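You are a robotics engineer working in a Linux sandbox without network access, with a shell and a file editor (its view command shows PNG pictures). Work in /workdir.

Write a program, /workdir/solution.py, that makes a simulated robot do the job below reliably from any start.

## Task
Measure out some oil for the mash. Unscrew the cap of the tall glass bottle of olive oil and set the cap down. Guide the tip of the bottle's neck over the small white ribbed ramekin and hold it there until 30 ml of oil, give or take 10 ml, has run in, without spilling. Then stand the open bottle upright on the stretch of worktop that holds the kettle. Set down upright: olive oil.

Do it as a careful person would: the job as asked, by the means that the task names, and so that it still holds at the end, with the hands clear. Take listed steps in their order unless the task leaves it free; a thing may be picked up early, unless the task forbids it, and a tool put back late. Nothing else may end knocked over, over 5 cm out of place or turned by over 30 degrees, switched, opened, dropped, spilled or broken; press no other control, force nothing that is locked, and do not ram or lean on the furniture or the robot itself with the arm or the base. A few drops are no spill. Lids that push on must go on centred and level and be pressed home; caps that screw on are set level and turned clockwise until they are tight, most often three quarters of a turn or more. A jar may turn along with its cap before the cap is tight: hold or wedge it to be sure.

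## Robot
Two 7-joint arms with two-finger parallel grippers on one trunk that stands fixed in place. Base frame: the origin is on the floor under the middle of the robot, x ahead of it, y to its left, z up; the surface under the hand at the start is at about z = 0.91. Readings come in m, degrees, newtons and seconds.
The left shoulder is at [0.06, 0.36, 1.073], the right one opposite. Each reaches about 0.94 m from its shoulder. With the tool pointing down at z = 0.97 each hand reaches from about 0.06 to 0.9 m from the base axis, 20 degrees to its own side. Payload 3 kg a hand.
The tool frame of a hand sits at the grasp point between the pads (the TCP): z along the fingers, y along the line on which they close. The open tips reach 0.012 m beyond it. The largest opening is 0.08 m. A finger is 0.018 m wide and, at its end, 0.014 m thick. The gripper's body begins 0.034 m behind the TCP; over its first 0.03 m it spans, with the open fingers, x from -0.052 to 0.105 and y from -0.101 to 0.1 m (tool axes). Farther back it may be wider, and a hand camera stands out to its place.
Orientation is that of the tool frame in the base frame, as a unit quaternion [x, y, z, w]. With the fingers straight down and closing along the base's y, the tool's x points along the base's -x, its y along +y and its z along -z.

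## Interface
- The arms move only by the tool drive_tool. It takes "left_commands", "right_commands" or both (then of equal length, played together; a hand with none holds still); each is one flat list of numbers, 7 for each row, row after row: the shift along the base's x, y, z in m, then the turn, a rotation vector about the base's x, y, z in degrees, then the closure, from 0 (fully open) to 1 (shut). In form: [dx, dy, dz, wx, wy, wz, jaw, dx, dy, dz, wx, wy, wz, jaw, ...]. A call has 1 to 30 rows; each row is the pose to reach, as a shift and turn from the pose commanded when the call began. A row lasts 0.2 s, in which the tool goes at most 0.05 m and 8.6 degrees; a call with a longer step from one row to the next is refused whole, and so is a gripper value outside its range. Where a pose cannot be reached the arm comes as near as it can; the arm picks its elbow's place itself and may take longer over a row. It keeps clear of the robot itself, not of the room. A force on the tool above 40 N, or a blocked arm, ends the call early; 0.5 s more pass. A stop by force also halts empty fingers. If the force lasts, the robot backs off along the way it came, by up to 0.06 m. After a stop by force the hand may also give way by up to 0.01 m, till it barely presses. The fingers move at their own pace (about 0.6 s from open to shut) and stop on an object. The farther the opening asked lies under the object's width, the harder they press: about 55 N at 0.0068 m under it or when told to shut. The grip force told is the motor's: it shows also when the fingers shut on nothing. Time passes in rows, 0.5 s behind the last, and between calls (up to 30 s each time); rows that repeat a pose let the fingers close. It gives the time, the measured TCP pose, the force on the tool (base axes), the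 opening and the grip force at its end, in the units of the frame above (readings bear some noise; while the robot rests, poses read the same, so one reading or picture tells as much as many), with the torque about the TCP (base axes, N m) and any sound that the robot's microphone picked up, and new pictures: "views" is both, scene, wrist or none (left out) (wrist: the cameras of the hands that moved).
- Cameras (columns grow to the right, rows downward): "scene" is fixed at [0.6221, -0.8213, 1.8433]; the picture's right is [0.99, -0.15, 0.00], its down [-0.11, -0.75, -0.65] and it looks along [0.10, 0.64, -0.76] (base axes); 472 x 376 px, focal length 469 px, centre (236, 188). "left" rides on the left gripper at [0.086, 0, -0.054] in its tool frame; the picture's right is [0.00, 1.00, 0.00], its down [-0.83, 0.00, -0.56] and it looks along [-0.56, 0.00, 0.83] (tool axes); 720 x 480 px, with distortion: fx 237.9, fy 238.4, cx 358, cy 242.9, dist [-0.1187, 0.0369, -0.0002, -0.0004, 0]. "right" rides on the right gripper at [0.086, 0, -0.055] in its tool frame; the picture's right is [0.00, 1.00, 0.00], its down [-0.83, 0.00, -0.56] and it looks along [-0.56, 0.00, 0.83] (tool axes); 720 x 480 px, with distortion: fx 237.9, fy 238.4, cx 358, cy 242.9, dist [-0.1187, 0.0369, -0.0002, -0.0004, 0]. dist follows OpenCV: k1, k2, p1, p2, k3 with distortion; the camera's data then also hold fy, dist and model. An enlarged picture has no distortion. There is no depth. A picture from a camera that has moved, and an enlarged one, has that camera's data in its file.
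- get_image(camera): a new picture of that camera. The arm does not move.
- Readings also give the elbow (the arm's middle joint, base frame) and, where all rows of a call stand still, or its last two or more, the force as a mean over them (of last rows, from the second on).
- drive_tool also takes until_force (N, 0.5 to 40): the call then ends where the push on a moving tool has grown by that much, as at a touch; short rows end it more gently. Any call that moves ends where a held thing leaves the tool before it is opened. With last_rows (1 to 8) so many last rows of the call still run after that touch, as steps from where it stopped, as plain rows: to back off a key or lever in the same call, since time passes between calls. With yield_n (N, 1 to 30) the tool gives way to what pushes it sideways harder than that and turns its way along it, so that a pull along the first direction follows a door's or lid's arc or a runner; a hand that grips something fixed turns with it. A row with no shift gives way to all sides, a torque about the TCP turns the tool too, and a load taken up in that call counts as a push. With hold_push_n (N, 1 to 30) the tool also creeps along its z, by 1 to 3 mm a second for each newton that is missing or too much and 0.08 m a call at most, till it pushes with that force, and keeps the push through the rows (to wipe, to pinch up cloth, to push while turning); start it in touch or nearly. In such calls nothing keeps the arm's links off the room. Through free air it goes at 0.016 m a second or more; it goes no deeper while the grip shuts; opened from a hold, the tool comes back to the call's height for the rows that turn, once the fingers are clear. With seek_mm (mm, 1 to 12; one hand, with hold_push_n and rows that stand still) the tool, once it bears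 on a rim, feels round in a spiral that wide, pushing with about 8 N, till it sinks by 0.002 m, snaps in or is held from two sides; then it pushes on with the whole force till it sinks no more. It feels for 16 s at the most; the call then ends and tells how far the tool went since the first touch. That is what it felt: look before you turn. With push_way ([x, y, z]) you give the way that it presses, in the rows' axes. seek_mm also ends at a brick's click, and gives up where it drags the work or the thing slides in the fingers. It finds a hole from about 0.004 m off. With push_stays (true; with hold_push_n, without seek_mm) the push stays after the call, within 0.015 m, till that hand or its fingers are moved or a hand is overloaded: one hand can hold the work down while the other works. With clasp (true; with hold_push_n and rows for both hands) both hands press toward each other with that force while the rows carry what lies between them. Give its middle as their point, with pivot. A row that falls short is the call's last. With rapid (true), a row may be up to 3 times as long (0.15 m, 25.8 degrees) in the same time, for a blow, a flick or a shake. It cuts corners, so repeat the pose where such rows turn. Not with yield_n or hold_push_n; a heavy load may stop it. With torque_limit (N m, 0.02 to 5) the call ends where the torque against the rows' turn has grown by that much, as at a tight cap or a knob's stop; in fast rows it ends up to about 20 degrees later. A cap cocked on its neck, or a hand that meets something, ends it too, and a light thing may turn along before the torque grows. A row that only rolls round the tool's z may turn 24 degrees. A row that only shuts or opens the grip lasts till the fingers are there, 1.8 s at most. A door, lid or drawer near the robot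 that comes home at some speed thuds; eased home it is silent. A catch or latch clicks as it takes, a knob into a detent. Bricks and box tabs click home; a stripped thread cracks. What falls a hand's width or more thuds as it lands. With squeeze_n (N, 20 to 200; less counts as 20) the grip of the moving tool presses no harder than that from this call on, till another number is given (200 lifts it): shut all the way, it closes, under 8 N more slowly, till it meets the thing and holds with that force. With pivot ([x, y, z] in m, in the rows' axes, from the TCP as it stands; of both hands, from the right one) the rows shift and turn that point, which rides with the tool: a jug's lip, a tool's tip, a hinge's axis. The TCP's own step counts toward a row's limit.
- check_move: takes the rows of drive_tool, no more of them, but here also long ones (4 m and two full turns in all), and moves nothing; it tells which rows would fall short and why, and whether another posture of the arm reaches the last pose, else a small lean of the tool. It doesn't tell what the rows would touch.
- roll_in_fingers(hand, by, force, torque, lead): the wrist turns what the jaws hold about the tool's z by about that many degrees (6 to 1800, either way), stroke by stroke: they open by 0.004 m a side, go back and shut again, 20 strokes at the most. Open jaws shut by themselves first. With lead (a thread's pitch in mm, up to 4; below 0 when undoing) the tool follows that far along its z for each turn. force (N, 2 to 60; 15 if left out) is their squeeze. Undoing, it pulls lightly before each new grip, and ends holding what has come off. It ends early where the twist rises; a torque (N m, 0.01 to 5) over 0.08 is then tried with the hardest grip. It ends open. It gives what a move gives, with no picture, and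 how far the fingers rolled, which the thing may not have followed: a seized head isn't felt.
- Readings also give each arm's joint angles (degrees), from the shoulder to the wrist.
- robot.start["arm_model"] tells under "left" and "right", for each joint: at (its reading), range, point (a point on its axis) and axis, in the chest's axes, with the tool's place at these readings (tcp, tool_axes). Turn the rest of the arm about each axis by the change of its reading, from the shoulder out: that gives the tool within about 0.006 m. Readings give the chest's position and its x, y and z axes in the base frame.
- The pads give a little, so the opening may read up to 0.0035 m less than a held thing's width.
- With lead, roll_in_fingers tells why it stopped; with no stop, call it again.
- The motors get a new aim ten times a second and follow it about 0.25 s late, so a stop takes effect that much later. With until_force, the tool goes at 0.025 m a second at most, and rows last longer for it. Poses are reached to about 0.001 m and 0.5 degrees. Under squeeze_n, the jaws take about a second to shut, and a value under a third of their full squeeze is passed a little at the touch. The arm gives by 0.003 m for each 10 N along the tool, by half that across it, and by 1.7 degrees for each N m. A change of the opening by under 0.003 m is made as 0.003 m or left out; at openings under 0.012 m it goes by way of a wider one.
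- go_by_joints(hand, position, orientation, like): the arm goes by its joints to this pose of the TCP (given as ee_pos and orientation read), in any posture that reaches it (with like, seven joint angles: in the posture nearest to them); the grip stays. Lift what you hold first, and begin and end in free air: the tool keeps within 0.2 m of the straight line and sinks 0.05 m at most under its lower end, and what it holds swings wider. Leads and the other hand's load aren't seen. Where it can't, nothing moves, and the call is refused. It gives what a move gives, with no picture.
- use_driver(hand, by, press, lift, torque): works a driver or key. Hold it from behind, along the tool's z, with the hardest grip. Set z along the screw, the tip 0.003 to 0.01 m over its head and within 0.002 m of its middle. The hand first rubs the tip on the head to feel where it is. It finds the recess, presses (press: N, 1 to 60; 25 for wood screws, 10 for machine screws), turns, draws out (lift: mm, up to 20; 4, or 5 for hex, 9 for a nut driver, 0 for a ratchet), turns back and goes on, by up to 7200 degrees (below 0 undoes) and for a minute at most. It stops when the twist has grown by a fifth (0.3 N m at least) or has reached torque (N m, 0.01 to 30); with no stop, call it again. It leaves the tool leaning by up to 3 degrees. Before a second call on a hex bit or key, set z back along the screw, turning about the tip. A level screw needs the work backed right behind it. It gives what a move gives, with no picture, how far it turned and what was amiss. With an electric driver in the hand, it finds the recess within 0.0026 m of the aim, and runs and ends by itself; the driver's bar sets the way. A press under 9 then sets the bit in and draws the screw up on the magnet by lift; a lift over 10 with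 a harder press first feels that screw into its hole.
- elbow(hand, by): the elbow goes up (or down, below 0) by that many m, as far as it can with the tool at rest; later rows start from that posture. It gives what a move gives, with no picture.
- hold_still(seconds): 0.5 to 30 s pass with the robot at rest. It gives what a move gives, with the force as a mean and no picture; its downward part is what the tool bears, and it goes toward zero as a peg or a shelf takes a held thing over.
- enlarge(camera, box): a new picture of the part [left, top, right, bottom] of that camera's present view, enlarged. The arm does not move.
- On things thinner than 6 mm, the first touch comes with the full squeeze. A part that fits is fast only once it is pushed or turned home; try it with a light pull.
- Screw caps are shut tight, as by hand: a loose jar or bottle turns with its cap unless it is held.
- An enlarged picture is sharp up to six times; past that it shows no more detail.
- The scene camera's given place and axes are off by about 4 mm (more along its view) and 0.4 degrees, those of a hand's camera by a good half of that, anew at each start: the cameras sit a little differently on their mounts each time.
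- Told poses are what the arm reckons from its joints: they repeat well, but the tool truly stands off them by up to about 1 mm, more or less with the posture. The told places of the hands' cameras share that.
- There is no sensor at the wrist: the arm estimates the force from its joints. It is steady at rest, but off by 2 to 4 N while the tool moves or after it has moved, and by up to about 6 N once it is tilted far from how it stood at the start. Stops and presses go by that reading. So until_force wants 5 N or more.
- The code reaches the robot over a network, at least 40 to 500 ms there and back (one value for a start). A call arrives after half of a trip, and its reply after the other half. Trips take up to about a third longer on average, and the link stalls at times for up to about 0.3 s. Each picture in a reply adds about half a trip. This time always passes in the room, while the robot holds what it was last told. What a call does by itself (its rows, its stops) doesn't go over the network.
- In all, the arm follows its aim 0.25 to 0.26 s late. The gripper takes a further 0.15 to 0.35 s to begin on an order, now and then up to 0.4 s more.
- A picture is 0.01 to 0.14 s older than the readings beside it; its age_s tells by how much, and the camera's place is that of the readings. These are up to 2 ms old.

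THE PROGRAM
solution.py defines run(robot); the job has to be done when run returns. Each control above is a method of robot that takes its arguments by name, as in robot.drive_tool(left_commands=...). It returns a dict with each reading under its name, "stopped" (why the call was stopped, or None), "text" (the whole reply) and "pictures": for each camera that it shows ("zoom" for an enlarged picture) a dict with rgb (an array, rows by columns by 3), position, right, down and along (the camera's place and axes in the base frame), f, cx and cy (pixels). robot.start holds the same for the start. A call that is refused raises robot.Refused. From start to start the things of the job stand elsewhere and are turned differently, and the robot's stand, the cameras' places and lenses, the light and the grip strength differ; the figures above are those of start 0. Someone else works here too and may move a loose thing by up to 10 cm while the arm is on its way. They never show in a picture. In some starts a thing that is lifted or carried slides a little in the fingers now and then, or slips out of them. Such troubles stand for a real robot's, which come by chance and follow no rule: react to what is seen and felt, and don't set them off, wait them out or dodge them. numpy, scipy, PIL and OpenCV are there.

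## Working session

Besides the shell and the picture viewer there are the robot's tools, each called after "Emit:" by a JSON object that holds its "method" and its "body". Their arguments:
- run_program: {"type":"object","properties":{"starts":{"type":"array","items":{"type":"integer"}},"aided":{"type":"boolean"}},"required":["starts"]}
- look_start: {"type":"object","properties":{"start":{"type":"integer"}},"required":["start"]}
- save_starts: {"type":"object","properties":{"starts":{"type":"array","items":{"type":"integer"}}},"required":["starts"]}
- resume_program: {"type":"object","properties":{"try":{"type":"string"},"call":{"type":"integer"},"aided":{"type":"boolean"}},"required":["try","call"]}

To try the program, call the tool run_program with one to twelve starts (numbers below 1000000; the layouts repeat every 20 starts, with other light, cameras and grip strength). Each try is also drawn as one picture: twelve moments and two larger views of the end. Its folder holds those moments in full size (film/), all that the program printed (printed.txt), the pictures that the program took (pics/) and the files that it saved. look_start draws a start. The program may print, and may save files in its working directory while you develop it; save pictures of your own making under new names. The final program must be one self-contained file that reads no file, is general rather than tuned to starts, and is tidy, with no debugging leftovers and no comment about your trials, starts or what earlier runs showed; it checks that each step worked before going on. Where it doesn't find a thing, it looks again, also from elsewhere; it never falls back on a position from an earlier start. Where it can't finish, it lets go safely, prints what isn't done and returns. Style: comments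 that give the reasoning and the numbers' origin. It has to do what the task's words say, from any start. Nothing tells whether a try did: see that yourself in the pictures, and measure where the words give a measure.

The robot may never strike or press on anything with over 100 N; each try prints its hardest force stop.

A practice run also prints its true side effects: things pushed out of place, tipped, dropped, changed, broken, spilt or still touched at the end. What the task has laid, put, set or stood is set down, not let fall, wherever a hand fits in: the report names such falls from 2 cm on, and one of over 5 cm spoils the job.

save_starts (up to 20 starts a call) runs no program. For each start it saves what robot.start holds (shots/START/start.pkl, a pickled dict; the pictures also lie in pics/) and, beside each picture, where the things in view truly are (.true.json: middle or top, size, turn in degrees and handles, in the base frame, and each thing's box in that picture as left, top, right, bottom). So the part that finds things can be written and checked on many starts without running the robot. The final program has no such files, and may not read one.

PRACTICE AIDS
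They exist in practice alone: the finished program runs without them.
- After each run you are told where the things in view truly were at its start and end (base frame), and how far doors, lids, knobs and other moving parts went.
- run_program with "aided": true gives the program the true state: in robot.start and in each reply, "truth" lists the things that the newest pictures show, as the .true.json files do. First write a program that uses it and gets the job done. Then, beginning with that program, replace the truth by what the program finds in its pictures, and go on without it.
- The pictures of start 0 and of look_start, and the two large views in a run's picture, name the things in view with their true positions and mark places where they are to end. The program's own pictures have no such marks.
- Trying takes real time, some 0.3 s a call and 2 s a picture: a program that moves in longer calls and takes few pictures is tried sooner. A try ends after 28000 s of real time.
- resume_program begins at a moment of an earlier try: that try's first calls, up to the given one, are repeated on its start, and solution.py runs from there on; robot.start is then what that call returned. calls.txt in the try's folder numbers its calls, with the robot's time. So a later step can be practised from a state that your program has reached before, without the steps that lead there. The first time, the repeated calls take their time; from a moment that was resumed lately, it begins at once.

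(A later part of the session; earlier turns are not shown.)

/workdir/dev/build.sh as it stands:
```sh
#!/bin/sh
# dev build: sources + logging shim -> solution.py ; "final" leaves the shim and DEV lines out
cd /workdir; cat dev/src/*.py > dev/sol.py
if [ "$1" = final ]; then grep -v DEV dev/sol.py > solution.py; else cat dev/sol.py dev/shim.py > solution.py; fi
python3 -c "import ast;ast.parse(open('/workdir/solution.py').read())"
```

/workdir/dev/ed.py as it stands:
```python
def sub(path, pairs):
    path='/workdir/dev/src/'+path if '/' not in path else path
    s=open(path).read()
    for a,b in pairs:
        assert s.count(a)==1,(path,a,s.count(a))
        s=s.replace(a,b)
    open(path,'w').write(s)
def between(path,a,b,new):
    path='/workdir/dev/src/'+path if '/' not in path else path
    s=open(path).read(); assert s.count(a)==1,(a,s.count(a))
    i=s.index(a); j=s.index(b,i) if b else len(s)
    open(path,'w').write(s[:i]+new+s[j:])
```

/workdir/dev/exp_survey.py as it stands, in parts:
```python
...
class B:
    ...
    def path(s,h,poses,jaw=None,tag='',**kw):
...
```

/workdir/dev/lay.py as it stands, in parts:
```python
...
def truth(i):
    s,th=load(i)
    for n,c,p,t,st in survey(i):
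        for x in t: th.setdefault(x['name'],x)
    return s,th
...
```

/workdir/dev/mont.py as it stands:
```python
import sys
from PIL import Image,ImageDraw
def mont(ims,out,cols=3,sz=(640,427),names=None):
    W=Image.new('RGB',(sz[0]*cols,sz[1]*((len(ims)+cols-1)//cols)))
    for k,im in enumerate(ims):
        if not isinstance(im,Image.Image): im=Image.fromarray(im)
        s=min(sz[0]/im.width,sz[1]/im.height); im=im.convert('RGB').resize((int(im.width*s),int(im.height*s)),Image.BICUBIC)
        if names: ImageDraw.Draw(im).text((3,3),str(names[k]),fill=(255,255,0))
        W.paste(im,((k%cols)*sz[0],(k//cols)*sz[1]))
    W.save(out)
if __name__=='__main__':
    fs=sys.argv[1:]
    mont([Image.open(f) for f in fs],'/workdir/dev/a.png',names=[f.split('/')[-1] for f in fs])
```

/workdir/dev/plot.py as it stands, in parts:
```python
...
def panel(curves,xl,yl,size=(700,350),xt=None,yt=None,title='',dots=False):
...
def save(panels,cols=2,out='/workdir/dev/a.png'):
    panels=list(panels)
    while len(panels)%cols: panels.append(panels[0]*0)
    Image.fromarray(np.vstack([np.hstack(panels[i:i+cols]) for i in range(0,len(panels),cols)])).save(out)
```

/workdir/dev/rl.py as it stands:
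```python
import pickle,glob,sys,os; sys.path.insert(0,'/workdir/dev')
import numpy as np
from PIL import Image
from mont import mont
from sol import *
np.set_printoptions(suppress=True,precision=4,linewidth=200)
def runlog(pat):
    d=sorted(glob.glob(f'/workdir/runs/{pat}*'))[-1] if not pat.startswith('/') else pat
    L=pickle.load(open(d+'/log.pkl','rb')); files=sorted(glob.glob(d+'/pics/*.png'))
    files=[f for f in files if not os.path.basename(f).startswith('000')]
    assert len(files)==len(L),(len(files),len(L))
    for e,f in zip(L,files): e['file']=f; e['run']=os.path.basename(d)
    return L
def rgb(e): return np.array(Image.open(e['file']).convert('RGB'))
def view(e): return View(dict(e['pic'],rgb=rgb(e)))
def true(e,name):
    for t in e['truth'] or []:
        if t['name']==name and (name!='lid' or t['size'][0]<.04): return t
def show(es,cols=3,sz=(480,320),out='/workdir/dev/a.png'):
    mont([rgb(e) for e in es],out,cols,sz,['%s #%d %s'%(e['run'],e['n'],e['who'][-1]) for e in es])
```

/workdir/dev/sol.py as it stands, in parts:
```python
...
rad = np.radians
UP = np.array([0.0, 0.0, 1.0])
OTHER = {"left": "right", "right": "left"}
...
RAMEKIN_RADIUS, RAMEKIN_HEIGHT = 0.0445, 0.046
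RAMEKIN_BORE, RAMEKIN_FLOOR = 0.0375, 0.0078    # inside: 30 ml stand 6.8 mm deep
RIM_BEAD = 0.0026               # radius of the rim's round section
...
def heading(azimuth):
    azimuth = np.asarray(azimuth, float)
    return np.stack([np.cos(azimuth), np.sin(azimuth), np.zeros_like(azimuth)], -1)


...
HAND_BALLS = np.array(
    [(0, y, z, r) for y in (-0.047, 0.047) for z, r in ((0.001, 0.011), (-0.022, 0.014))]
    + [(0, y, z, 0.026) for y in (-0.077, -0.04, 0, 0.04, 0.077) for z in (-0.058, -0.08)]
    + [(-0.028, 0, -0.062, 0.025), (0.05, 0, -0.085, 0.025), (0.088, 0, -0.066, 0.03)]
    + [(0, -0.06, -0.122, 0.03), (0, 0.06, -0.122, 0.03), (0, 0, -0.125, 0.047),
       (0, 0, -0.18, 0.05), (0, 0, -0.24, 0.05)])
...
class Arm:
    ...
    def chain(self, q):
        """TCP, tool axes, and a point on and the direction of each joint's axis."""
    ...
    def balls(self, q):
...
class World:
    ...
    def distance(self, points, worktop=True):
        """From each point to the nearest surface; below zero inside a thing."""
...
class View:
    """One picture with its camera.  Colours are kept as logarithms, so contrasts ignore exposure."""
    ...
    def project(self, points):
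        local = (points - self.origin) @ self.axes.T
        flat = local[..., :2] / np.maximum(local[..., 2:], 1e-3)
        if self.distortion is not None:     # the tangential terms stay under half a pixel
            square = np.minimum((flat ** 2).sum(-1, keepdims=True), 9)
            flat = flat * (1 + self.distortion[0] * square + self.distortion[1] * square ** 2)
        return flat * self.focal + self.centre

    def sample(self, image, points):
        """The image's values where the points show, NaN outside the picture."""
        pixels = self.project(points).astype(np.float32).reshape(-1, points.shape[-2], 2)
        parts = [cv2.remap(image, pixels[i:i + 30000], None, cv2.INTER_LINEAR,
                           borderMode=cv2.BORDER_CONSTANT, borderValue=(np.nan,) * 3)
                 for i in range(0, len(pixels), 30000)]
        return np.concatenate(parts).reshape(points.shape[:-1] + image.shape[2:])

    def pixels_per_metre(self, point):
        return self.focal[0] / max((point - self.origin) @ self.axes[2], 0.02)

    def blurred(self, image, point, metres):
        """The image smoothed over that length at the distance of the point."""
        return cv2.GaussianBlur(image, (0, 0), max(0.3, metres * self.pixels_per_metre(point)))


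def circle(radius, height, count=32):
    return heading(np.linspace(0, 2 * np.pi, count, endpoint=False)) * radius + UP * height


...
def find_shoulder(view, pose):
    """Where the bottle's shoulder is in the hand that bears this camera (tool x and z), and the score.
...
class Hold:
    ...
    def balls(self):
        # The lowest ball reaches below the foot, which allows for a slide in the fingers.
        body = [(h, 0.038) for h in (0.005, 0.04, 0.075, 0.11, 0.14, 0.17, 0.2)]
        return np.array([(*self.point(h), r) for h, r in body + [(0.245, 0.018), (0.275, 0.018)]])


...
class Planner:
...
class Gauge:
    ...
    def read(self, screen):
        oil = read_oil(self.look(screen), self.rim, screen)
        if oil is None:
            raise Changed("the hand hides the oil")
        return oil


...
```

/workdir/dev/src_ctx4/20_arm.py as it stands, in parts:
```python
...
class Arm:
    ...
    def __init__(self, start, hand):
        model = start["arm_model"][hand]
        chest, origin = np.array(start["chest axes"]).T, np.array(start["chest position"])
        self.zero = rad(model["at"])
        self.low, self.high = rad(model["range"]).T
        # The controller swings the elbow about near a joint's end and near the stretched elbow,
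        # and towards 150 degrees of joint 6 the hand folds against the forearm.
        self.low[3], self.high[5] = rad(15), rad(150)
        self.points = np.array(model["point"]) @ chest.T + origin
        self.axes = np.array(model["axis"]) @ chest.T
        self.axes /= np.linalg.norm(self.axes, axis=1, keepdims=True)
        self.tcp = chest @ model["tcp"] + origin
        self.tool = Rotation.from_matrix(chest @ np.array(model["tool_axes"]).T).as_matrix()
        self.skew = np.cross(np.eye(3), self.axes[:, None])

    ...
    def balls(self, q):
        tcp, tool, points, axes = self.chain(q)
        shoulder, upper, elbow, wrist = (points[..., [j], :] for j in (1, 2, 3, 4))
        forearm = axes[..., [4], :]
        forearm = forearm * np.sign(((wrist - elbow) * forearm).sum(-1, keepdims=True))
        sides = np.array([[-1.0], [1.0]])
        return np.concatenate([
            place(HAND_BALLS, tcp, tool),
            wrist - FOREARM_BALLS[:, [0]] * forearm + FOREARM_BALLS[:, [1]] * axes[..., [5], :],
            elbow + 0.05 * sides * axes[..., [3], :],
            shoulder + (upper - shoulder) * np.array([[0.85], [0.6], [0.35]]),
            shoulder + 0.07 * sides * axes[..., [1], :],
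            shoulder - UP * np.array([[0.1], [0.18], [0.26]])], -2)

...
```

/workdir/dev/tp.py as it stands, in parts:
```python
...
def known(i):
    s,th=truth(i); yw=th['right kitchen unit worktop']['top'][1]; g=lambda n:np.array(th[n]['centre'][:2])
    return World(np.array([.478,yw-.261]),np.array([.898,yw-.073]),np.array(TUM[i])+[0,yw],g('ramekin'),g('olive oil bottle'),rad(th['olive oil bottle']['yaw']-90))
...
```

```bash
cd /workdir; cat > /tmp/b.py <<'EOF'
import sys,time; sys.path.insert(0,'dev')
from rl import *
from plot import *
def prof(view,rim):
    floor = rim + UP * (RAMEKIN_FLOOR - RAMEKIN_HEIGHT + RIM_BEAD)
    wall = floor + RAMEKIN_BORE * heading(np.arctan2(*(rim - view.origin)[1::-1]) + rad(np.r_[-50:51]))
    heights = np.arange(-0.003, 0.024, 0.0001)
    g=np.median(view.sample(view.blurred(view.green, rim, 0.0002), wall[:, None] + heights[:, None] * UP), 0)
    l=np.median(view.sample(view.blurred(view.log, rim, 0.0002), wall[:, None] + heights[:, None] * UP), 0)
    return heights*np.pi*RAMEKIN_BORE**2*1e6,g-np.median(g[-50:]),l-np.median(l[-50:],0),np.exp(np.median(l[-50:],0))-8
import re
def gauge_runs(r):
    """(entry, rim, at_rest) for all reads"""
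    L=open(glob.glob('runs/'+r)[0]+'/log.txt').read().split('\n'); n=0; rims=[]
    for l in L:
        if l.startswith('#'): n=int(l.split()[0][1:])
        if l.startswith('DEV gauge ['): rims.append((n,np.array([float(x) for x in re.findall(r'-?\d+\.?\d*',l)[:3]])))
    return [(e,[x for m,x in rims if m<=e['n']][-1],e['who'][-2]!='meter') for e in runlog(r) if e['who'][-1]=='read']
if __name__=='__main__':
  P=[]; S=[]
  for r in ('025_start4','025_start2','025_start6','025_start7','025_start9','024_start0'):
    G=gauge_runs(r); rest=[i for i,g in enumerate(G) if g[2] and i and not G[i-1][2]]
    if r=='024_start0': rest=rest[-1:]
    ids=[0,rest[0]-1,rest[0]]+rest[1:3]; A=[(i,)+prof(view(G[i][0]),G[i][1]) for i in ids]
    print(r,A[2][4],G[0][0]['pic']['position'],G[0][1],rgb(G[0][0]).shape)
    P+=[panel([(a[1],a[2],a[0]) for a in A],(-10,60),(-.1,.3),(470,230),title=r+' green'),panel([(a[1],a[3][:,0],a[0]) for a in A],(-10,60),(-1.2,.3),(470,230),title='red'),panel([(a[1],a[3][:,2]-a[3][:,0],a[0]) for a in A],(-10,60),(-.7,.3),(470,230),title='blue-red')]
    S+=[G[rest[0]-1][0],G[rest[0]][0]]
  save(P,3); show(S,4,(360,300),'/workdir/dev/b.png')
EOF
python3 /tmp/b.py; grep -E "DEV hold|TRUE olive" runs/025_start8/log.txt | tail -42 | cut -c1-70 | paste - - | head -30
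```

```text
025_start4 [47.7447 40.3243 30.0852] [0.4224 0.0315 1.2589] [ 0.5991 -0.1224  0.9565] (482, 720, 3)
025_start2 [84.2067 74.1018 58.785 ] [ 0.7877 -0.1241  1.211 ] [ 0.5868 -0.0976  0.9595] (482, 720, 3)
025_start6 [92.4912 84.2219 68.2591] [ 0.7843 -0.0177  1.2275] [0.5699 0.0724 0.9613] (482, 720, 3)
025_start7 [92.4937 82.5141 66.5304] [ 0.5694 -0.3176  1.2715] [ 0.5305 -0.1083  0.9583] (482, 720, 3)
025_start9 [88.9904 86.7234 75.808 ] [ 0.3726 -0.2148  1.2121] [ 0.5686 -0.1968  0.9599] (482, 720, 3)
024_start0 [145.6984 133.328  111.6431] [0.5338 0.0906 1.2297] [0.7349 0.0418 0.9594] (482, 720, 3)
      TRUE olive oil bottle (0.599, -0.03, 1.058, 132.0, 68)	      TRUE olive oil bottle (0.594, -0.036, 1.039, 132.0, 78)
DEV hold 0.1190 0.0042 -0.5 0.41	      TRUE olive oil bottle (0.575, -0.05, 1.038, 132.0, 79)
DEV hold 0.1184 0.0042 -0.4 0.38	      TRUE olive oil bottle (0.575, -0.05, 1.037, 132.0, 80)
DEV hold 0.1453 0.0037 1.1 0.25	      TRUE olive oil bottle (0.603, -0.031, 1.062, 132.0, 66)
      TRUE olive oil bottle (0.603, -0.032, 1.062, 132.0, 66)	      TRUE olive oil bottle (0.599, -0.037, 1.041, 132.0, 77)
      TRUE olive oil bottle (0.599, -0.037, 1.042, 132.0, 77)	      TRUE olive oil bottle (0.599, -0.037, 1.041, 132.0, 77)
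DEV hold 0.1191 0.0042 -0.4 0.41	      TRUE olive oil bottle (0.576, -0.05, 1.04, 132.0, 77)
DEV hold 0.1186 0.0042 -0.5 0.41	      TRUE olive oil bottle (0.575, -0.051, 1.038, 132.0, 79)
DEV hold 0.1191 0.0043 -0.6 0.39	      TRUE olive oil bottle (0.575, -0.051, 1.036, 132.0, 80)
DEV hold 0.1449 0.0037 0.9 0.25	      TRUE olive oil bottle (0.603, -0.031, 1.062, 132.0, 66)
      TRUE olive oil bottle (0.604, -0.031, 1.062, 132.0, 66)	      TRUE olive oil bottle (0.598, -0.036, 1.041, 132.0, 77)
      TRUE olive oil bottle (0.598, -0.037, 1.041, 132.0, 77)	DEV hold 0.1192 0.0043 -0.6 0.41
      TRUE olive oil bottle (0.575, -0.049, 1.041, 132.0, 77)	DEV hold 0.1190 0.0042 -0.5 0.40
      TRUE olive oil bottle (0.575, -0.051, 1.039, 132.0, 78)	DEV hold 0.1190 0.0043 -0.7 0.40
      TRUE olive oil bottle (0.574, -0.051, 1.037, 132.0, 80)	DEV hold 0.1193 0.0037 0.7 0.31
      TRUE olive oil bottle (0.573, -0.051, 1.036, 132.0, 82)	DEV hold 0.1434 0.0040 -0.1 0.27
      TRUE olive oil bottle (0.6, -0.031, 1.059, 132.0, 68)	      TRUE olive oil bottle (0.59, -0.039, 1.112, 132.0, 1)
      TRUE olive oil bottle (0.59, -0.039, 1.113, 132.0, 0)	DEV hold 0.1195 0.0041 -0.1 0.41
      TRUE olive oil bottle (0.59, -0.039, 1.112, 132.0, 0)	      TRUE olive oil bottle (0.59, -0.04, 1.112, 132.0, 0)
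DEV hold 0.1200 0.0039 0.3 0.43	      TRUE olive oil bottle (0.591, -0.039, 1.074, 132.0, 0)
      TRUE olive oil bottle (0.591, -0.039, 1.054, 132.0, 0)	      TRUE olive oil bottle (0.591, -0.039, 1.054, 133.0, 0)
```

View /workdir/dev/a.png

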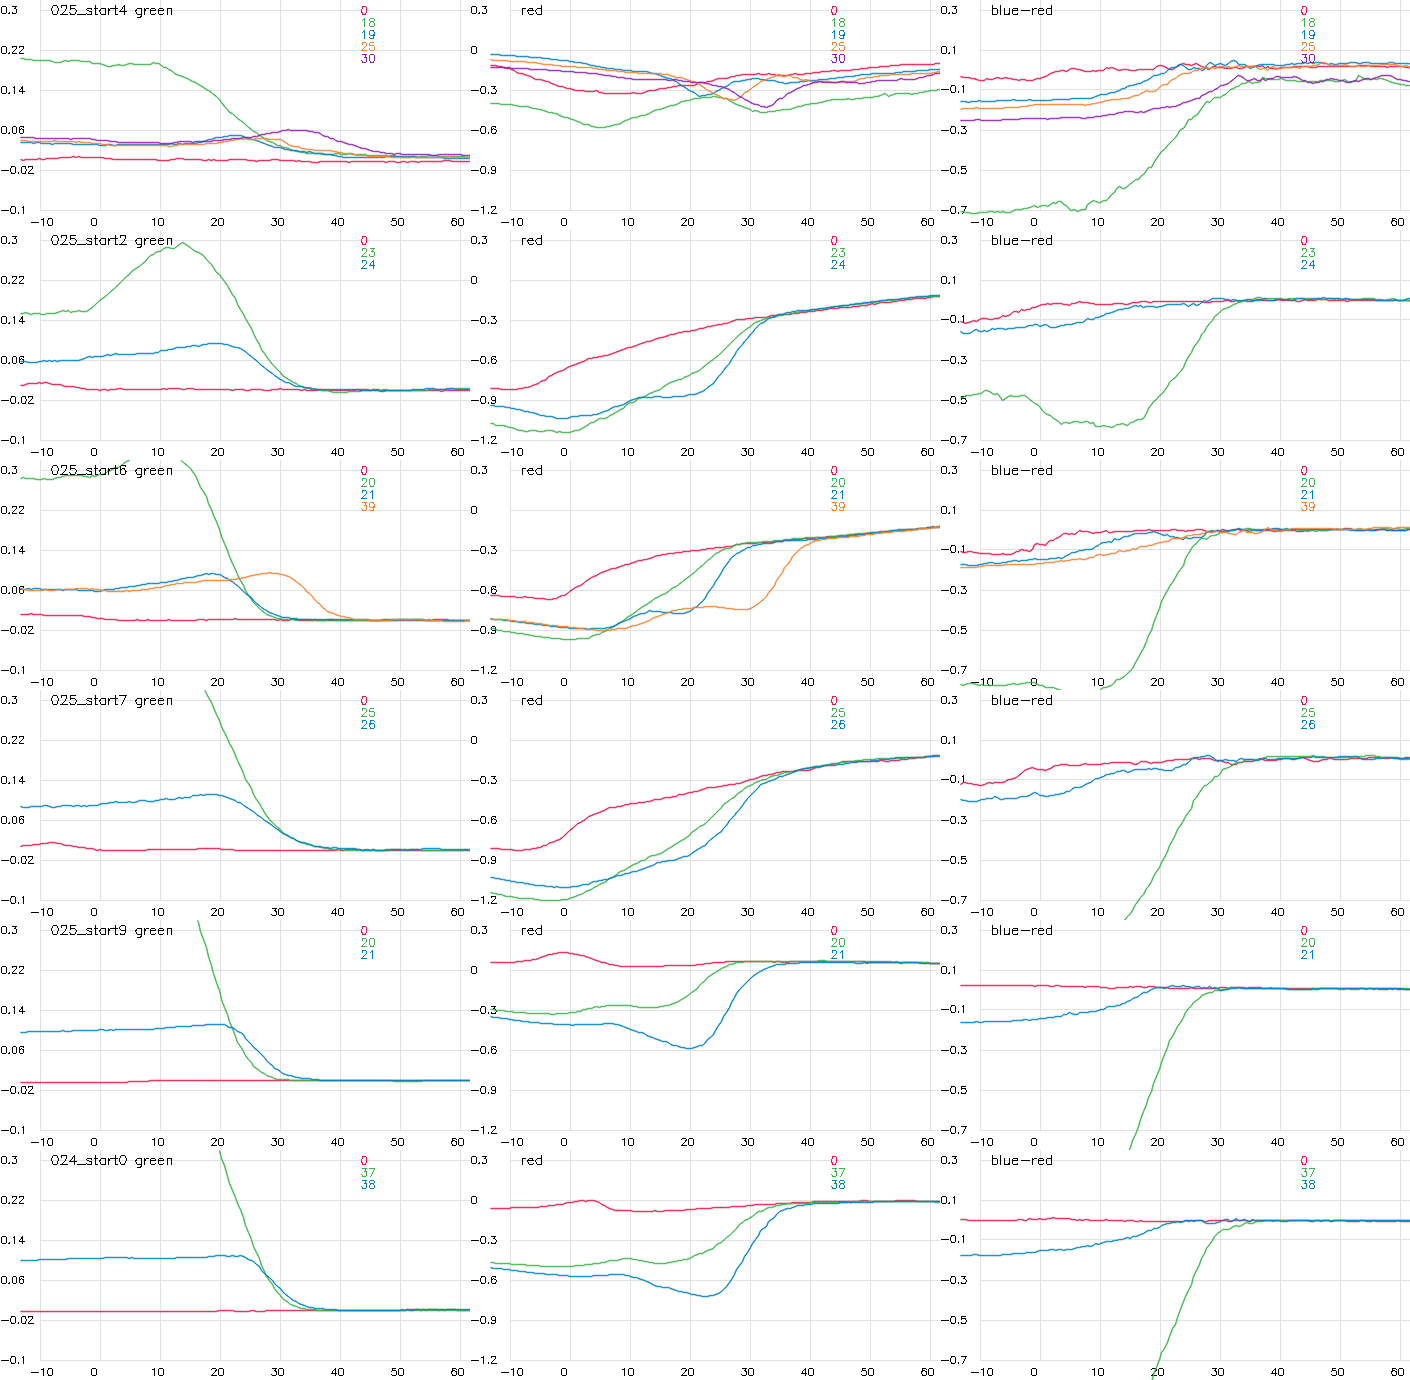

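View /workdir/dev/b.png

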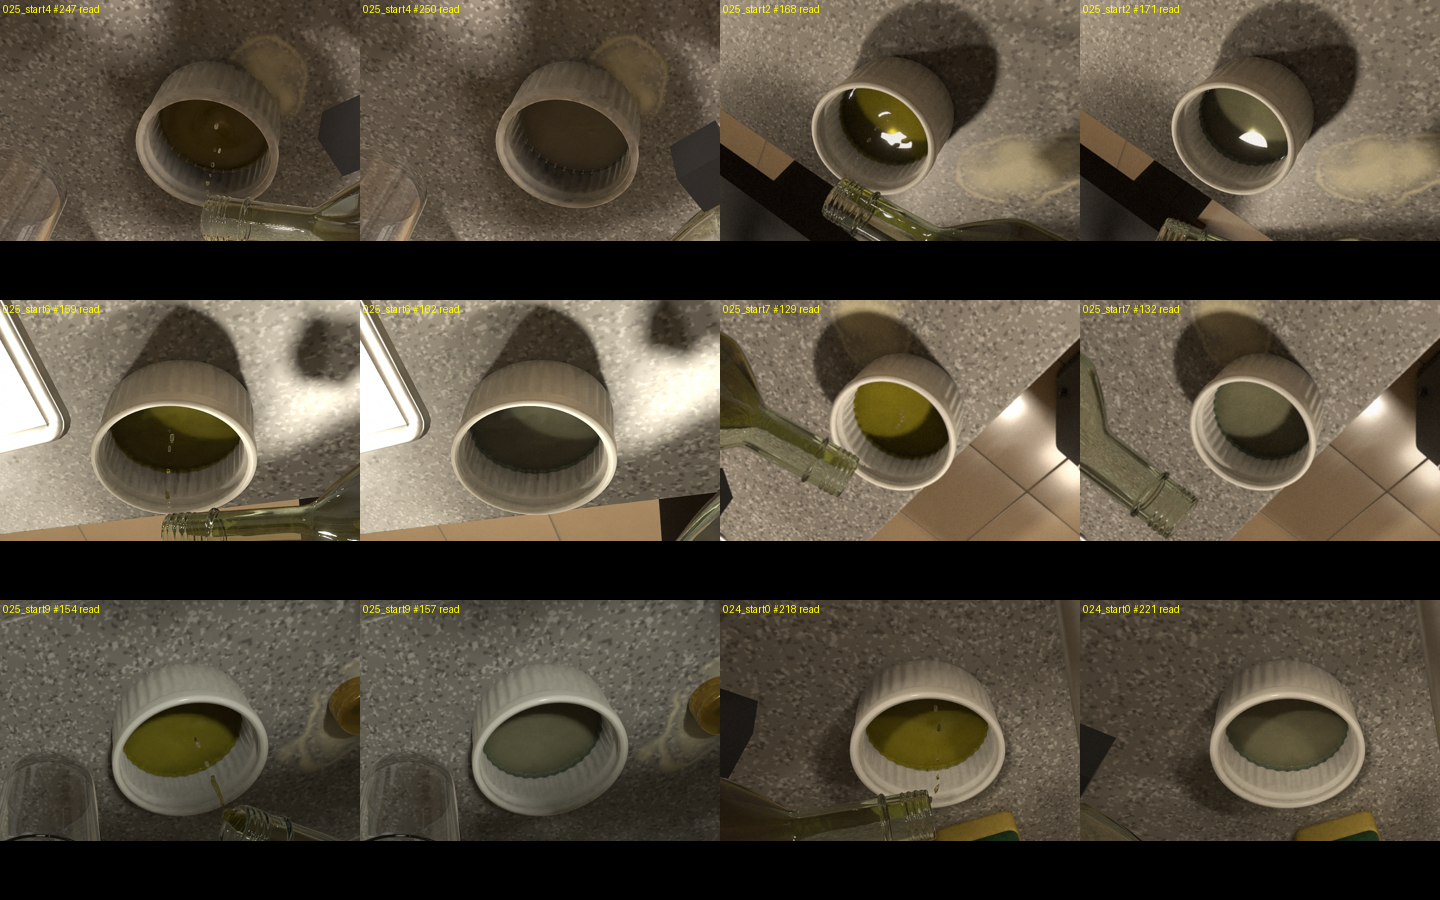

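```bash
cd /workdir; cat > /tmp/c.py <<'EOF'
import sys; sys.path.insert(0,'dev')
from rl import *
E=[e for e in runlog('025_start8') if e['kind']!='zoom' and 0.05<e['state'][e['camera']+'_finger_gap']<0.07]
S=[]
for e in E:
    h=e['camera']; s=e['state']; p=np.array(s[h+'_ee_pos']); R=Rotation.from_quat(s[h+'_orientation']).as_matrix()
    b,sc=find_shoulder(view(e),(p,R))
    if b[0]<.07: S.append(e)
ims=[]
for e in S[:2]:
    v=view(e); ims+=[rgb(e),np.dstack([np.clip((v.green+.05)*900,0,255).astype(np.uint8)]*3)]
mont(ims,'dev/a.png',2,(600,400))
EOF
python3 /tmp/c.py; grep -E "^#(6[6-9]|7[0-9]|9[0-9]|10[0-2]) " runs/025_start4/log.txt | cut -c1-330
```

```text
#66 89.1 unscrew drive l [0.5989, -0.0048, 1.1959] F[-1.6, -1.1, 1.8] gap 0.0479 q[20, 18, 17, 77, -5, 86, -132]
#67 121.8 unscrew roll_ l [0.6001, -0.0052, 1.2052] F[-0.3, 0.0, 0.6] gap 0.0316 q[35, 18, -1, 75, 0, 87, 95] STOP it has come off its thread and is still held TEXT fingers rolled: -411.0 | strokes: 4
#68 123.3 unscrew/jaws drive l [0.6001, -0.0052, 1.2052] F[-0.4, 0.0, 0.7] gap 0.0316 q[35, 18, -1, 75, 0, 87, 95]
#69 125.4 unscrew drive l [0.5997, -0.0049, 1.2557] F[-0.8, -0.3, 1.2] gap 0.0316 q[35, 21, -1, 63, 1, 96, 95]
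#70 127.2 set_cap_down/travel/hop go_by l [0.6036, 0.0468, 1.4102] F[0.8, -0.8, 0.7] gap 0.0316 q[31, 10, -2, 62, 2, 88, 84] dq 5.0
#71 129.0 set_cap_down/travel/hop go_by l [0.746, 0.215, 0.9654] F[-1.6, -0.3, 2.7] gap 0.0316 q[29, 42, -19, 74, -2, 76, 77] dq 0.9
#72 130.2 set_cap_down/travel/hop go_by l [0.7644, 0.0628, 0.9791] F[-0.2, -0.2, 0.9] gap 0.0316 q[34, 48, -18, 61, 14, 73, 70] dq 0.7 TEXT the left forearm leant on something, up to 12 N
#73 131.7 set_cap_down drive l [0.7658, 0.0626, 0.948] F[-1.3, -0.2, 1.2] gap 0.0316 q[34, 49, -18, 65, 15, 67, 70] TEXT the left forearm leant on something, up to 32 N | hardest press of base, trunk or arm so far: 31 N
#74  take_stock/locate_ramekin enlar scene
#75  take_stock/locate_ramekin enlar scene
#76 134.2 cameras_on/travel/hop go_by l [0.785, 0.1371, 1.1446] F[1.5, -2.2, 0.7] gap 0.0316 q[36, 23, -24, 89, 26, 41, 55] dq 1.1 TEXT the left forearm leant on something, up to 32 N | hardest press of base, trunk or arm so far: 32 N
#77 135.9 cameras_on/travel/hop go_by l [0.7264, 0.2811, 1.2847] F[1.7, -3.4, 0.7] gap 0.0316 q[32, -4, -23, 113, 36, 16, 40] dq 3.9 TEXT hardest press of base, trunk or arm so far: 32 N
#78 137.5 cameras_on/travel/hop go_by l [0.6203, 0.1006, 1.3276] F[1.2, -2.2, -0.2] gap 0.0316 q[42, -11, -19, 109, 29, 43, 41] dq 1.6 TEXT hardest press of base, trunk or arm so far: 32 N
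#79 139.0 cameras_on/travel/hop go_by l [0.4543, 0.0087, 1.3654] F[0.6, -0.3, -0.9] gap 0.0316 q[47, -18, -11, 104, 25, 70, 41] dq 4.3 TEXT hardest press of base, trunk or arm so far: 32 N
#90 156.9 set_cap_down drive l [0.7881, 0.0878, 0.9831] F[-0.1, 0.1, 0.6] gap 0.0797 q[27, 52, -12, 53, 10, 76, 38] TEXT hardest press of base, trunk or arm so far: 32 N
#91 160.3 pour/travel/hop go_by l [0.8287, 0.0983, 1.0297] F[-1.2, -1.3, 1.3] gap 0.0797 q[21, 48, -2, 55, -5, 65, 67] dq 0.4 cpu 1.8 TEXT hardest press of base, trunk or arm so far: 32 N
#92 161.8 pour/travel/hop go_by l [0.8593, 0.0966, 1.0989] F[1.0, -1.8, 1.5] gap 0.0797 q[15, 45, 8, 57, -18, 54, 96] dq 1.7 TEXT hardest press of base, trunk or arm so far: 32 N
#93 164.4 pour/travel/hop go_by l [0.5757, -0.1424, 1.3556] F[0.2, -1.4, 0.8] gap 0.0797 q[22, 29, 39, 48, -21, 84, 75] dq 0.6 TEXT hardest press of base, trunk or arm so far: 32 N
#94 REFUSED go_by_joints it found no way there; nothing moved
#95 165.6 travel/hop/hop go_by l [0.563, -0.1623, 1.2442] F[-0.3, -1.1, 2.0] gap 0.0797 q[26, 32, 36, 56, -25, 86, 78] dq 0.8 TEXT hardest press of base, trunk or arm so far: 32 N
#96 REFUSED go_by_joints it found no way there; nothing moved
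#97  take_stock/locate_ramekin enlar left
#98  take_stock/locate_ramekin enlar left
#99 169.4 pour/travel/hop go_by l [0.5287, -0.1759, 1.1767] F[-0.2, -1.2, 0.7] gap 0.0797 q[42, 30, 12, 62, -9, 86, 62] dq 0.3 TEXT hardest press of base, trunk or arm so far: 32 N
#100 REFUSED go_by_joints it found no way there; nothing moved
#101 REFUSED go_by_joints it found no way there; nothing moved
#102 REFUSED go_by_joints it found no way there; nothing moved
```

View /workdir/dev/a.png

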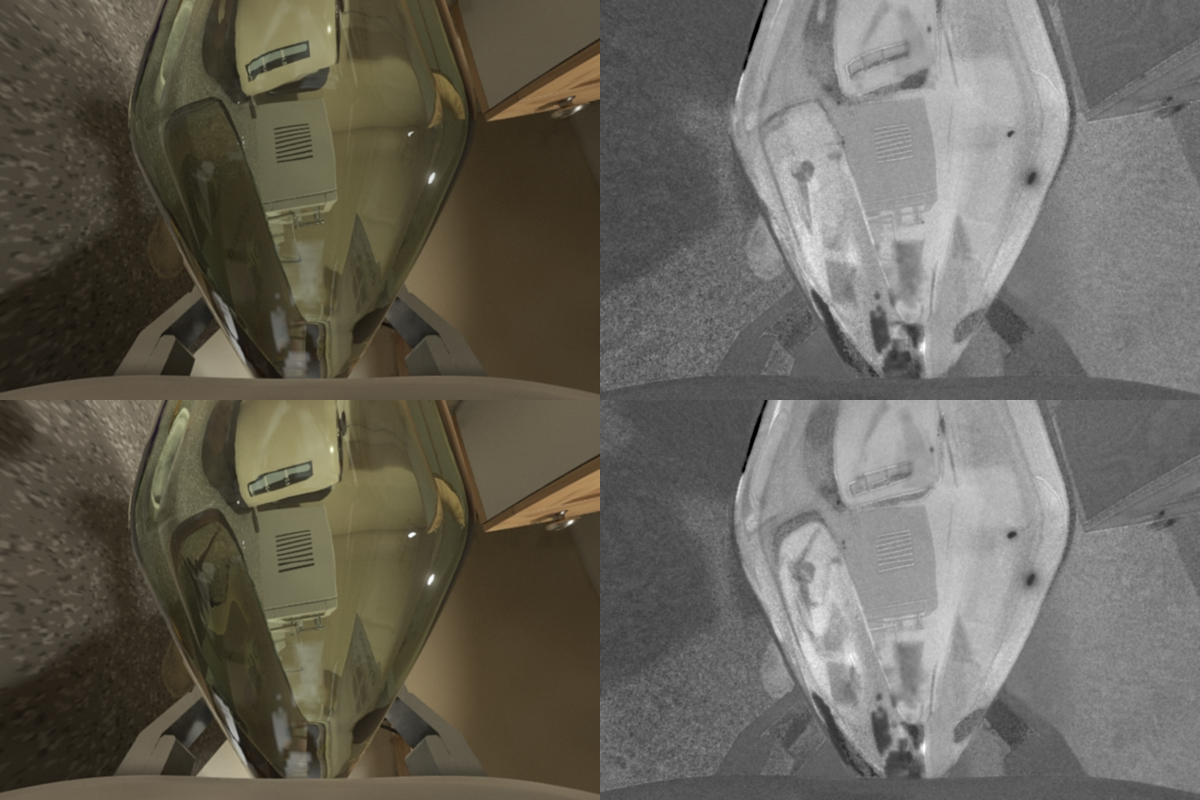

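```bash
cd /workdir; grep -c "leant" runs/02[45]*/log.txt | tr '\n' ' '; grep -E "^#(49|5[0-9]) " runs/025_start4/log.txt | grep " r \[" | tail -1 | cut -c1-200; grep -E "TRUE (olive|lid)" runs/025_start4/log.txt | sed -n '14,40p' | cut -c11-70 | paste - -; cat > /tmp/d.py <<'EOF'
import sys; sys.path.insert(0,'dev')
from rl import *; from tp import *
w=known(4); P=Planner(truth(4)[0]); A=P.arms['left']
for q in ([29,42,-19,74,-2,76,77],[34,48,-18,61,14,73,70],[34,49,-18,65,15,67,70],[36,23,-24,89,26,41,55]):
    q=rad(q); b=A.balls(q); tcp,tool,pts,ax=A.chain(q)
    print('elbow',pts[3],'wrist',pts[4],'ax6',ax[5]); print(' forearm',b[len(HAND_BALLS):len(HAND_BALLS)+7].round(3).tolist())
    print(' gap',(replace(w,bottle=None).distance(b)-A.RADII)[len(HAND_BALLS):][:9].round(3), 'to bottle',(np.linalg.norm(b-[.6,-.005,1.185],axis=1)-A.RADII-.018)[len(HAND_BALLS):][:9].round(3))
E=runlog('025_start4'); show([e for e in E if e['n'] in (74,75)],2,(600,400))
EOF
python3 /tmp/d.py; ls runs/025_start4/film
```

```text
runs/024_start0/log.txt:0 runs/024_start3/log.txt:0 runs/025_start2/log.txt:0 runs/025_start4/log.txt:3 runs/025_start6/log.txt:0 runs/025_start7/log.txt:0 runs/025_start8/log.txt:0 runs/025_start9/log.txt:0 #59 77.1 take_bottle/grip/jaws drive r [0.599, -0.0049, 1.0298] F[-1.6, 3.6, 1.1] gap 0.0614 q[50, 31, 2, 103, -87, 95, -46]
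 lid (0.681, -0.058, 1.226, 136.0, 1)	 olive oil bottle (0.641, -0.032, 1.089, 136.0, 0)
 lid (0.64, -0.031, 1.227, 136.0, 0)	 olive oil bottle (0.6, -0.005, 1.089, 137.0, 0)
 lid (0.6, -0.004, 1.226, 137.0, 0)	 olive oil bottle (0.6, -0.005, 1.074, 137.0, 0)
 lid (0.6, -0.004, 1.212, 137.0, 0)	 olive oil bottle (0.6, -0.005, 1.054, 137.0, 0)
 lid (0.6, -0.004, 1.192, 137.0, 0)	 olive oil bottle (0.601, -0.006, 1.054, 137.0, 0)
 lid (0.601, -0.006, 1.191, 137.0, 0)	 olive oil bottle (0.6, -0.006, 1.054, 137.0, 0)
 lid (0.6, -0.006, 1.191, 137.0, 0)	 lid (0.6, -0.006, 1.192, 137.0, 0)
 lid (0.6, -0.006, 1.191, 137.0, 0)	 lid (0.6, -0.005, 1.2, -172.0, 0)
 lid (0.6, -0.005, 1.25, -172.0, 0)	 lid (0.605, 0.046, 1.406, -176.0, 21)
 lid (0.746, 0.217, 0.96, -169.0, 18)	 olive oil bottle (0.6, -0.012, 1.056, 136.0, 6)
 lid (0.765, 0.063, 0.974, -180.0, 1)	 olive oil bottle (0.598, -0.013, 1.056, 136.0, 7)
 lid (0.766, 0.063, 0.943, -179.0, 1)	 lid (0.766, 0.063, 0.942, -179.0, 1)
 olive oil bottle (0.6, -0.007, 1.055, 137.0, 4)	 lid (0.788, 0.136, 1.14, -175.0, 31)
 lid (0.731, 0.28, 1.282, -154.0, 58)	
elbow [0.309 0.253 1.256] wrist [0.684 0.173 1.174] ax6 [0.259 0.933 0.249]
 forearm [[0.684, 0.173, 1.174], [0.704, 0.243, 1.193], [0.643, 0.263, 1.224], [0.586, 0.262, 1.245], [0.522, 0.233, 1.259], [0.468, 0.208, 1.271], [0.413, 0.216, 1.295]]
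 gap [0.13  0.066 0.125 0.179 0.234 0.289 0.325 0.325 0.334] to bottle [0.125 0.196 0.216 0.216 0.189 0.187 0.232 0.293 0.34 ]
elbow [0.312 0.22  1.226] wrist [0.679 0.084 1.19 ] ax6 [ 0.301  0.953 -0.002]
 forearm [[0.679, 0.084, 1.19], [0.701, 0.155, 1.19], [0.641, 0.185, 1.21], [0.583, 0.193, 1.228], [0.516, 0.172, 1.246], [0.46, 0.153, 1.26], [0.405, 0.17, 1.278]]
 gap [0.195 0.136 0.167 0.21  0.263 0.299 0.323 0.3   0.304] to bottle [0.046 0.117 0.138 0.145 0.132 0.146 0.2   0.275 0.305]
elbow [0.315 0.219 1.221] wrist [0.679 0.09  1.152] ax6 [ 0.28   0.96  -0.007]
 forearm [[0.679, 0.09, 1.152], [0.7, 0.162, 1.151], [0.64, 0.19, 1.177], [0.584, 0.196, 1.2], [0.52, 0.173, 1.223], [0.465, 0.153, 1.241], [0.412, 0.169, 1.264]]
 gap [0.195 0.131 0.164 0.207 0.26  0.28  0.308 0.294 0.298] to bottle [0.055 0.124 0.141 0.144 0.126 0.137 0.19  0.272 0.301]
elbow [0.236 0.274 1.334] wrist [0.616 0.19  1.28 ] ax6 [ 0.079  0.962 -0.263]
 forearm [[0.616, 0.19, 1.28], [0.621, 0.262, 1.26], [0.557, 0.284, 1.282], [0.501, 0.284, 1.305], [0.443, 0.256, 1.336], [0.394, 0.231, 1.362], [0.338, 0.241, 1.382]]
 gap [0.169 0.131 0.203 0.259 0.282 0.305 0.348 0.432 0.434] to bottle [0.145 0.205 0.249 0.27  0.267 0.282 0.332 0.382 0.425]
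00_0s.png
01_28s.png
02_48s.png
03_69s.png
04_129s.png
05_153s.png
06_190s.png
07_223s.png
08_276s.png
09_343s.png
10_402s.png
11_472s.png
```

View /workdir/dev/a.png

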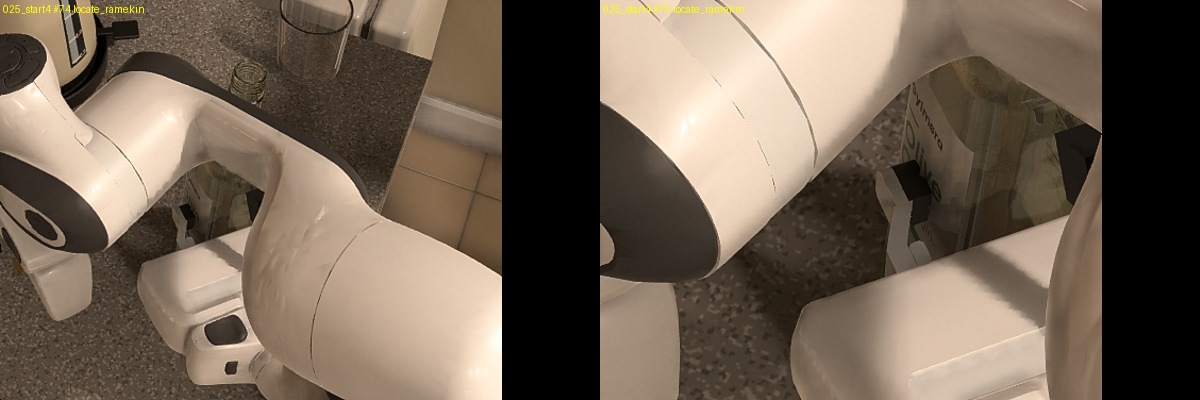

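```bash
cd /workdir; cat > /tmp/d.py <<'EOF'
import sys; sys.path.insert(0,'dev')
from rl import *; from tp import *
st=truth(4)[0]; P=Planner(st)
for h in OTHER: print(h,np.array(st['arm_model'][h]['axis']).round(2).tolist(), st['arm_model'][h]['range'])
def over(e,P):
    v=view(e); im=rgb(e).copy()
    for h,c in (('left',(255,0,0)),('right',(0,255,255))):
        q=rad(e['state'][h+'_joint angles']); A=P.arms[h]
        for b,r in list(zip(A.balls(q),A.RADII))[17:]:
            if (b-v.origin)@v.axes[2]>.1:
                p=v.project(b); cv2.circle(im,(int(p[0]),int(p[1])),int(r*v.pixels_per_metre(b)),c,1)
    return im
if __name__=='__main__':
  E=runlog('025_start4'); ims=[over(e,P) for e in E if e['n'] in (74,)]
  for i in (4,2,6):
    s=truth(i)[0]; pic=s['pictures']['scene']; v=View(pic); im=cv2.resize(pic['rgb'],None,fx=1.5,fy=1.5); Pl=Planner(s)
    for h,c in (('left',(255,0,0)),('right',(0,255,255))):
        A=Pl.arms[h]
        for b,r in list(zip(A.balls(rad(s[h+'_joint angles'])),A.RADII))[17:]:
            if (b-v.origin)@v.axes[2]>.1:
                p=v.project(b)*1.5; cv2.circle(im,(int(p[0]),int(p[1])),int(1.5*r*v.pixels_per_metre(b)),c,1)
    ims.append(im)
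  mont(ims,'dev/a.png',2,(700,560))
EOF
python3 /tmp/d.py
```

```text
left [[0.0, 0.0, -1.0], [0.67, 0.74, 0.0], [0.13, -0.12, -0.98], [0.75, 0.66, 0.02], [-0.6, 0.7, -0.4], [0.76, 0.65, -0.0], [0.0, 0.0, 1.0]] [[-164.0, 164.0], [-99.0, 99.0], [-164.0, 164.0], [6.0, 174.0], [-164.0, 164.0], [-33.0, 179.0], [-209.0, 119.0]]
right [[0.0, 0.0, 1.0], [-0.09, 1.0, 0.0], [-0.27, -0.02, 0.96], [-0.02, 1.0, 0.02], [0.98, 0.02, 0.18], [-0.02, 1.0, 0.0], [-0.0, 0.0, -1.0]] [[-164.0, 164.0], [-99.0, 99.0], [-164.0, 164.0], [6.0, 174.0], [-164.0, 164.0], [-33.0, 179.0], [-209.0, 119.0]]
```

View /workdir/dev/a.png

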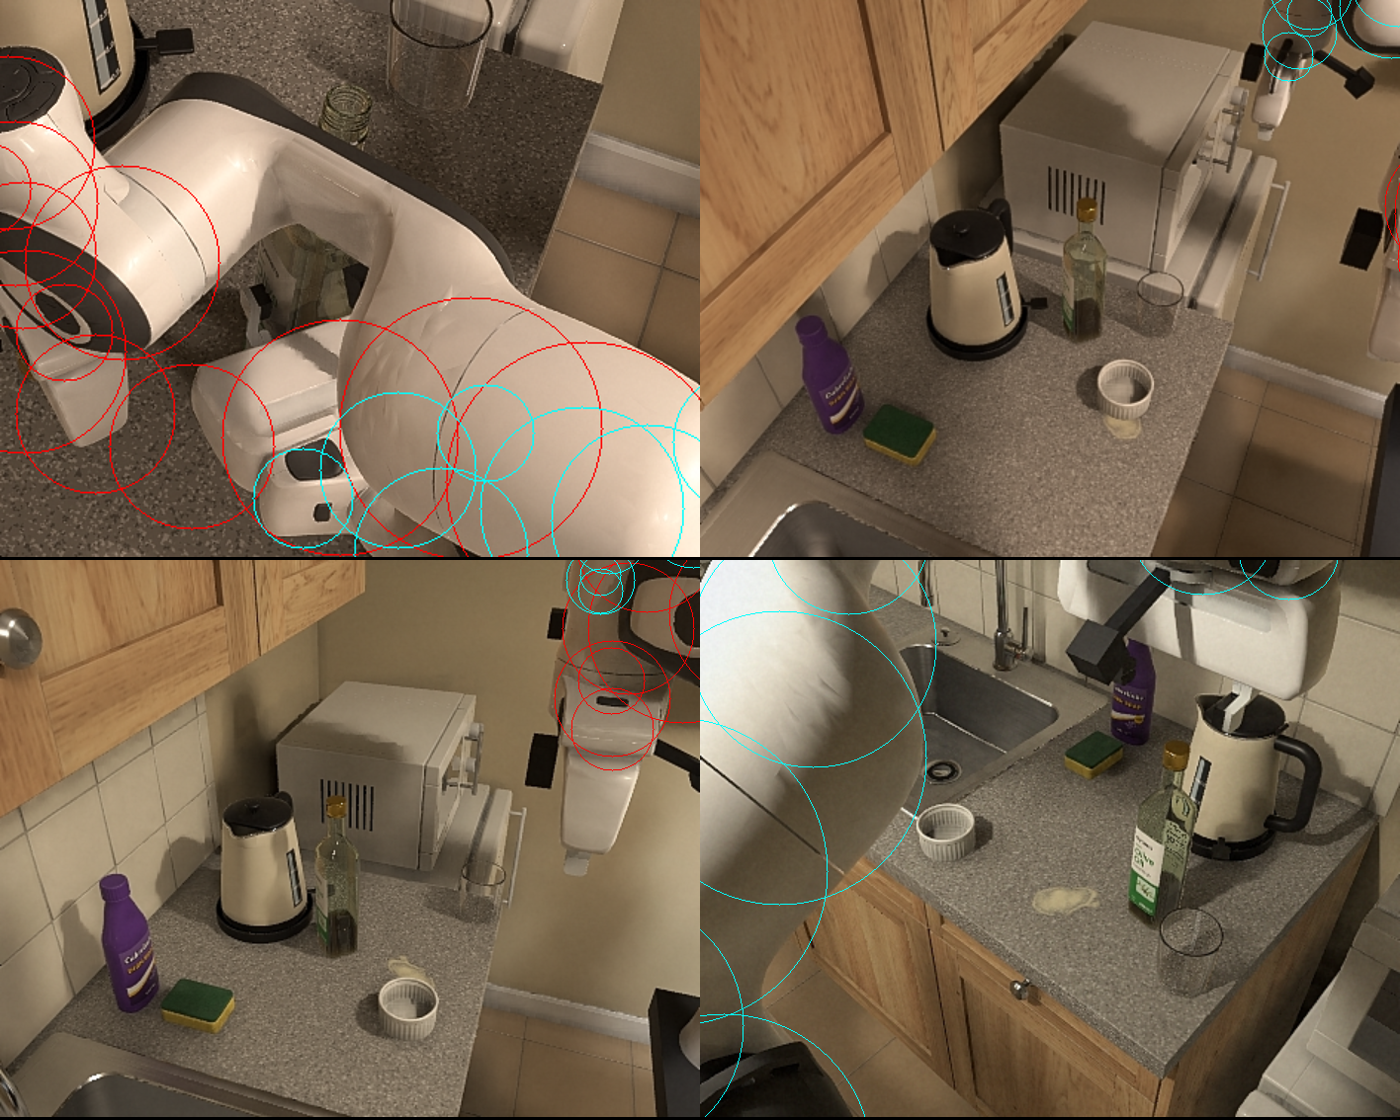

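```bash
cd /workdir; python3 - <<'EOF'
import sys; sys.path.insert(0,'/workdir/dev')
from ed import *
sub('20_arm.py',[
('''        self.skew = np.cross''','''        self.mirror = -1 if hand == "left" else 1       # the left arm is the right one's mirror image
        self.skew = np.cross'''),
('FOREARM_BALLS[:, [1]] * axes[..., [5], :],','FOREARM_BALLS[:, [1]] * self.mirror * axes[..., [5], :],'),
])
EOF
sh dev/build.sh; cat > dev/ov.py <<'EOF'
import sys,re; sys.path.insert(0,'/workdir/dev')
from rl import *; from lay import truth
def frames(r):
    d=glob.glob('/workdir/runs/'+r)[0]; s=truth(int(r.split('start')[1]))[0]; P=Planner(s); st=[]; q={h:s[h+'_joint angles'] for h in OTHER}
    for l in open(d+'/log.txt'):
        m=re.match(r'#\d+ ([\d.]+) \S+ \S+ ([lr]) \[.* q(\[[^\]]*\])',l)
        if m: q=dict(q); q['left' if m[2]=='l' else 'right']=eval(m[3]); st.append((float(m[1]),q))
    out=[]
    for f in sorted(glob.glob(d+'/film/*s.png')):
        t=float(re.search(r'_(\d+)s',f)[1]); a=[x for x in st if x[0]<t-1]; b=[x for x in st if x[0]>t+1]
        if not a or not b or max(np.abs(np.array(a[-1][1][h])-b[0][1][h]).max() for h in OTHER)>6: continue
        im=np.array(Image.open(f).convert('RGB')); v=View(s['pictures']['scene']); k=800/im.shape[1]; im=cv2.resize(im,None,fx=k,fy=k); k=800/v.size[0]
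        for h,c in (('left',(255,0,0)),('right',(0,255,255))):
            A=P.arms[h]
            for b,rr in list(zip(A.balls(rad(a[-1][1][h])),A.RADII)):
                if (b-v.origin)@v.axes[2]>.1:
                    p=v.project(b)*k; cv2.circle(im,(int(p[0]),int(p[1])),int(k*rr*v.pixels_per_metre(b)),c,1)
        out.append(im)
    return out
if __name__=='__main__':
    ims=[frames(r)[-1] for r in sys.argv[1:]]
    mont(ims,'/workdir/dev/a.png',2,(750,600))
EOF
python3 dev/ov.py 025_start4 025_start2 025_start7 025_start9 025_start8 024_start3
```

```text
(no output)
```

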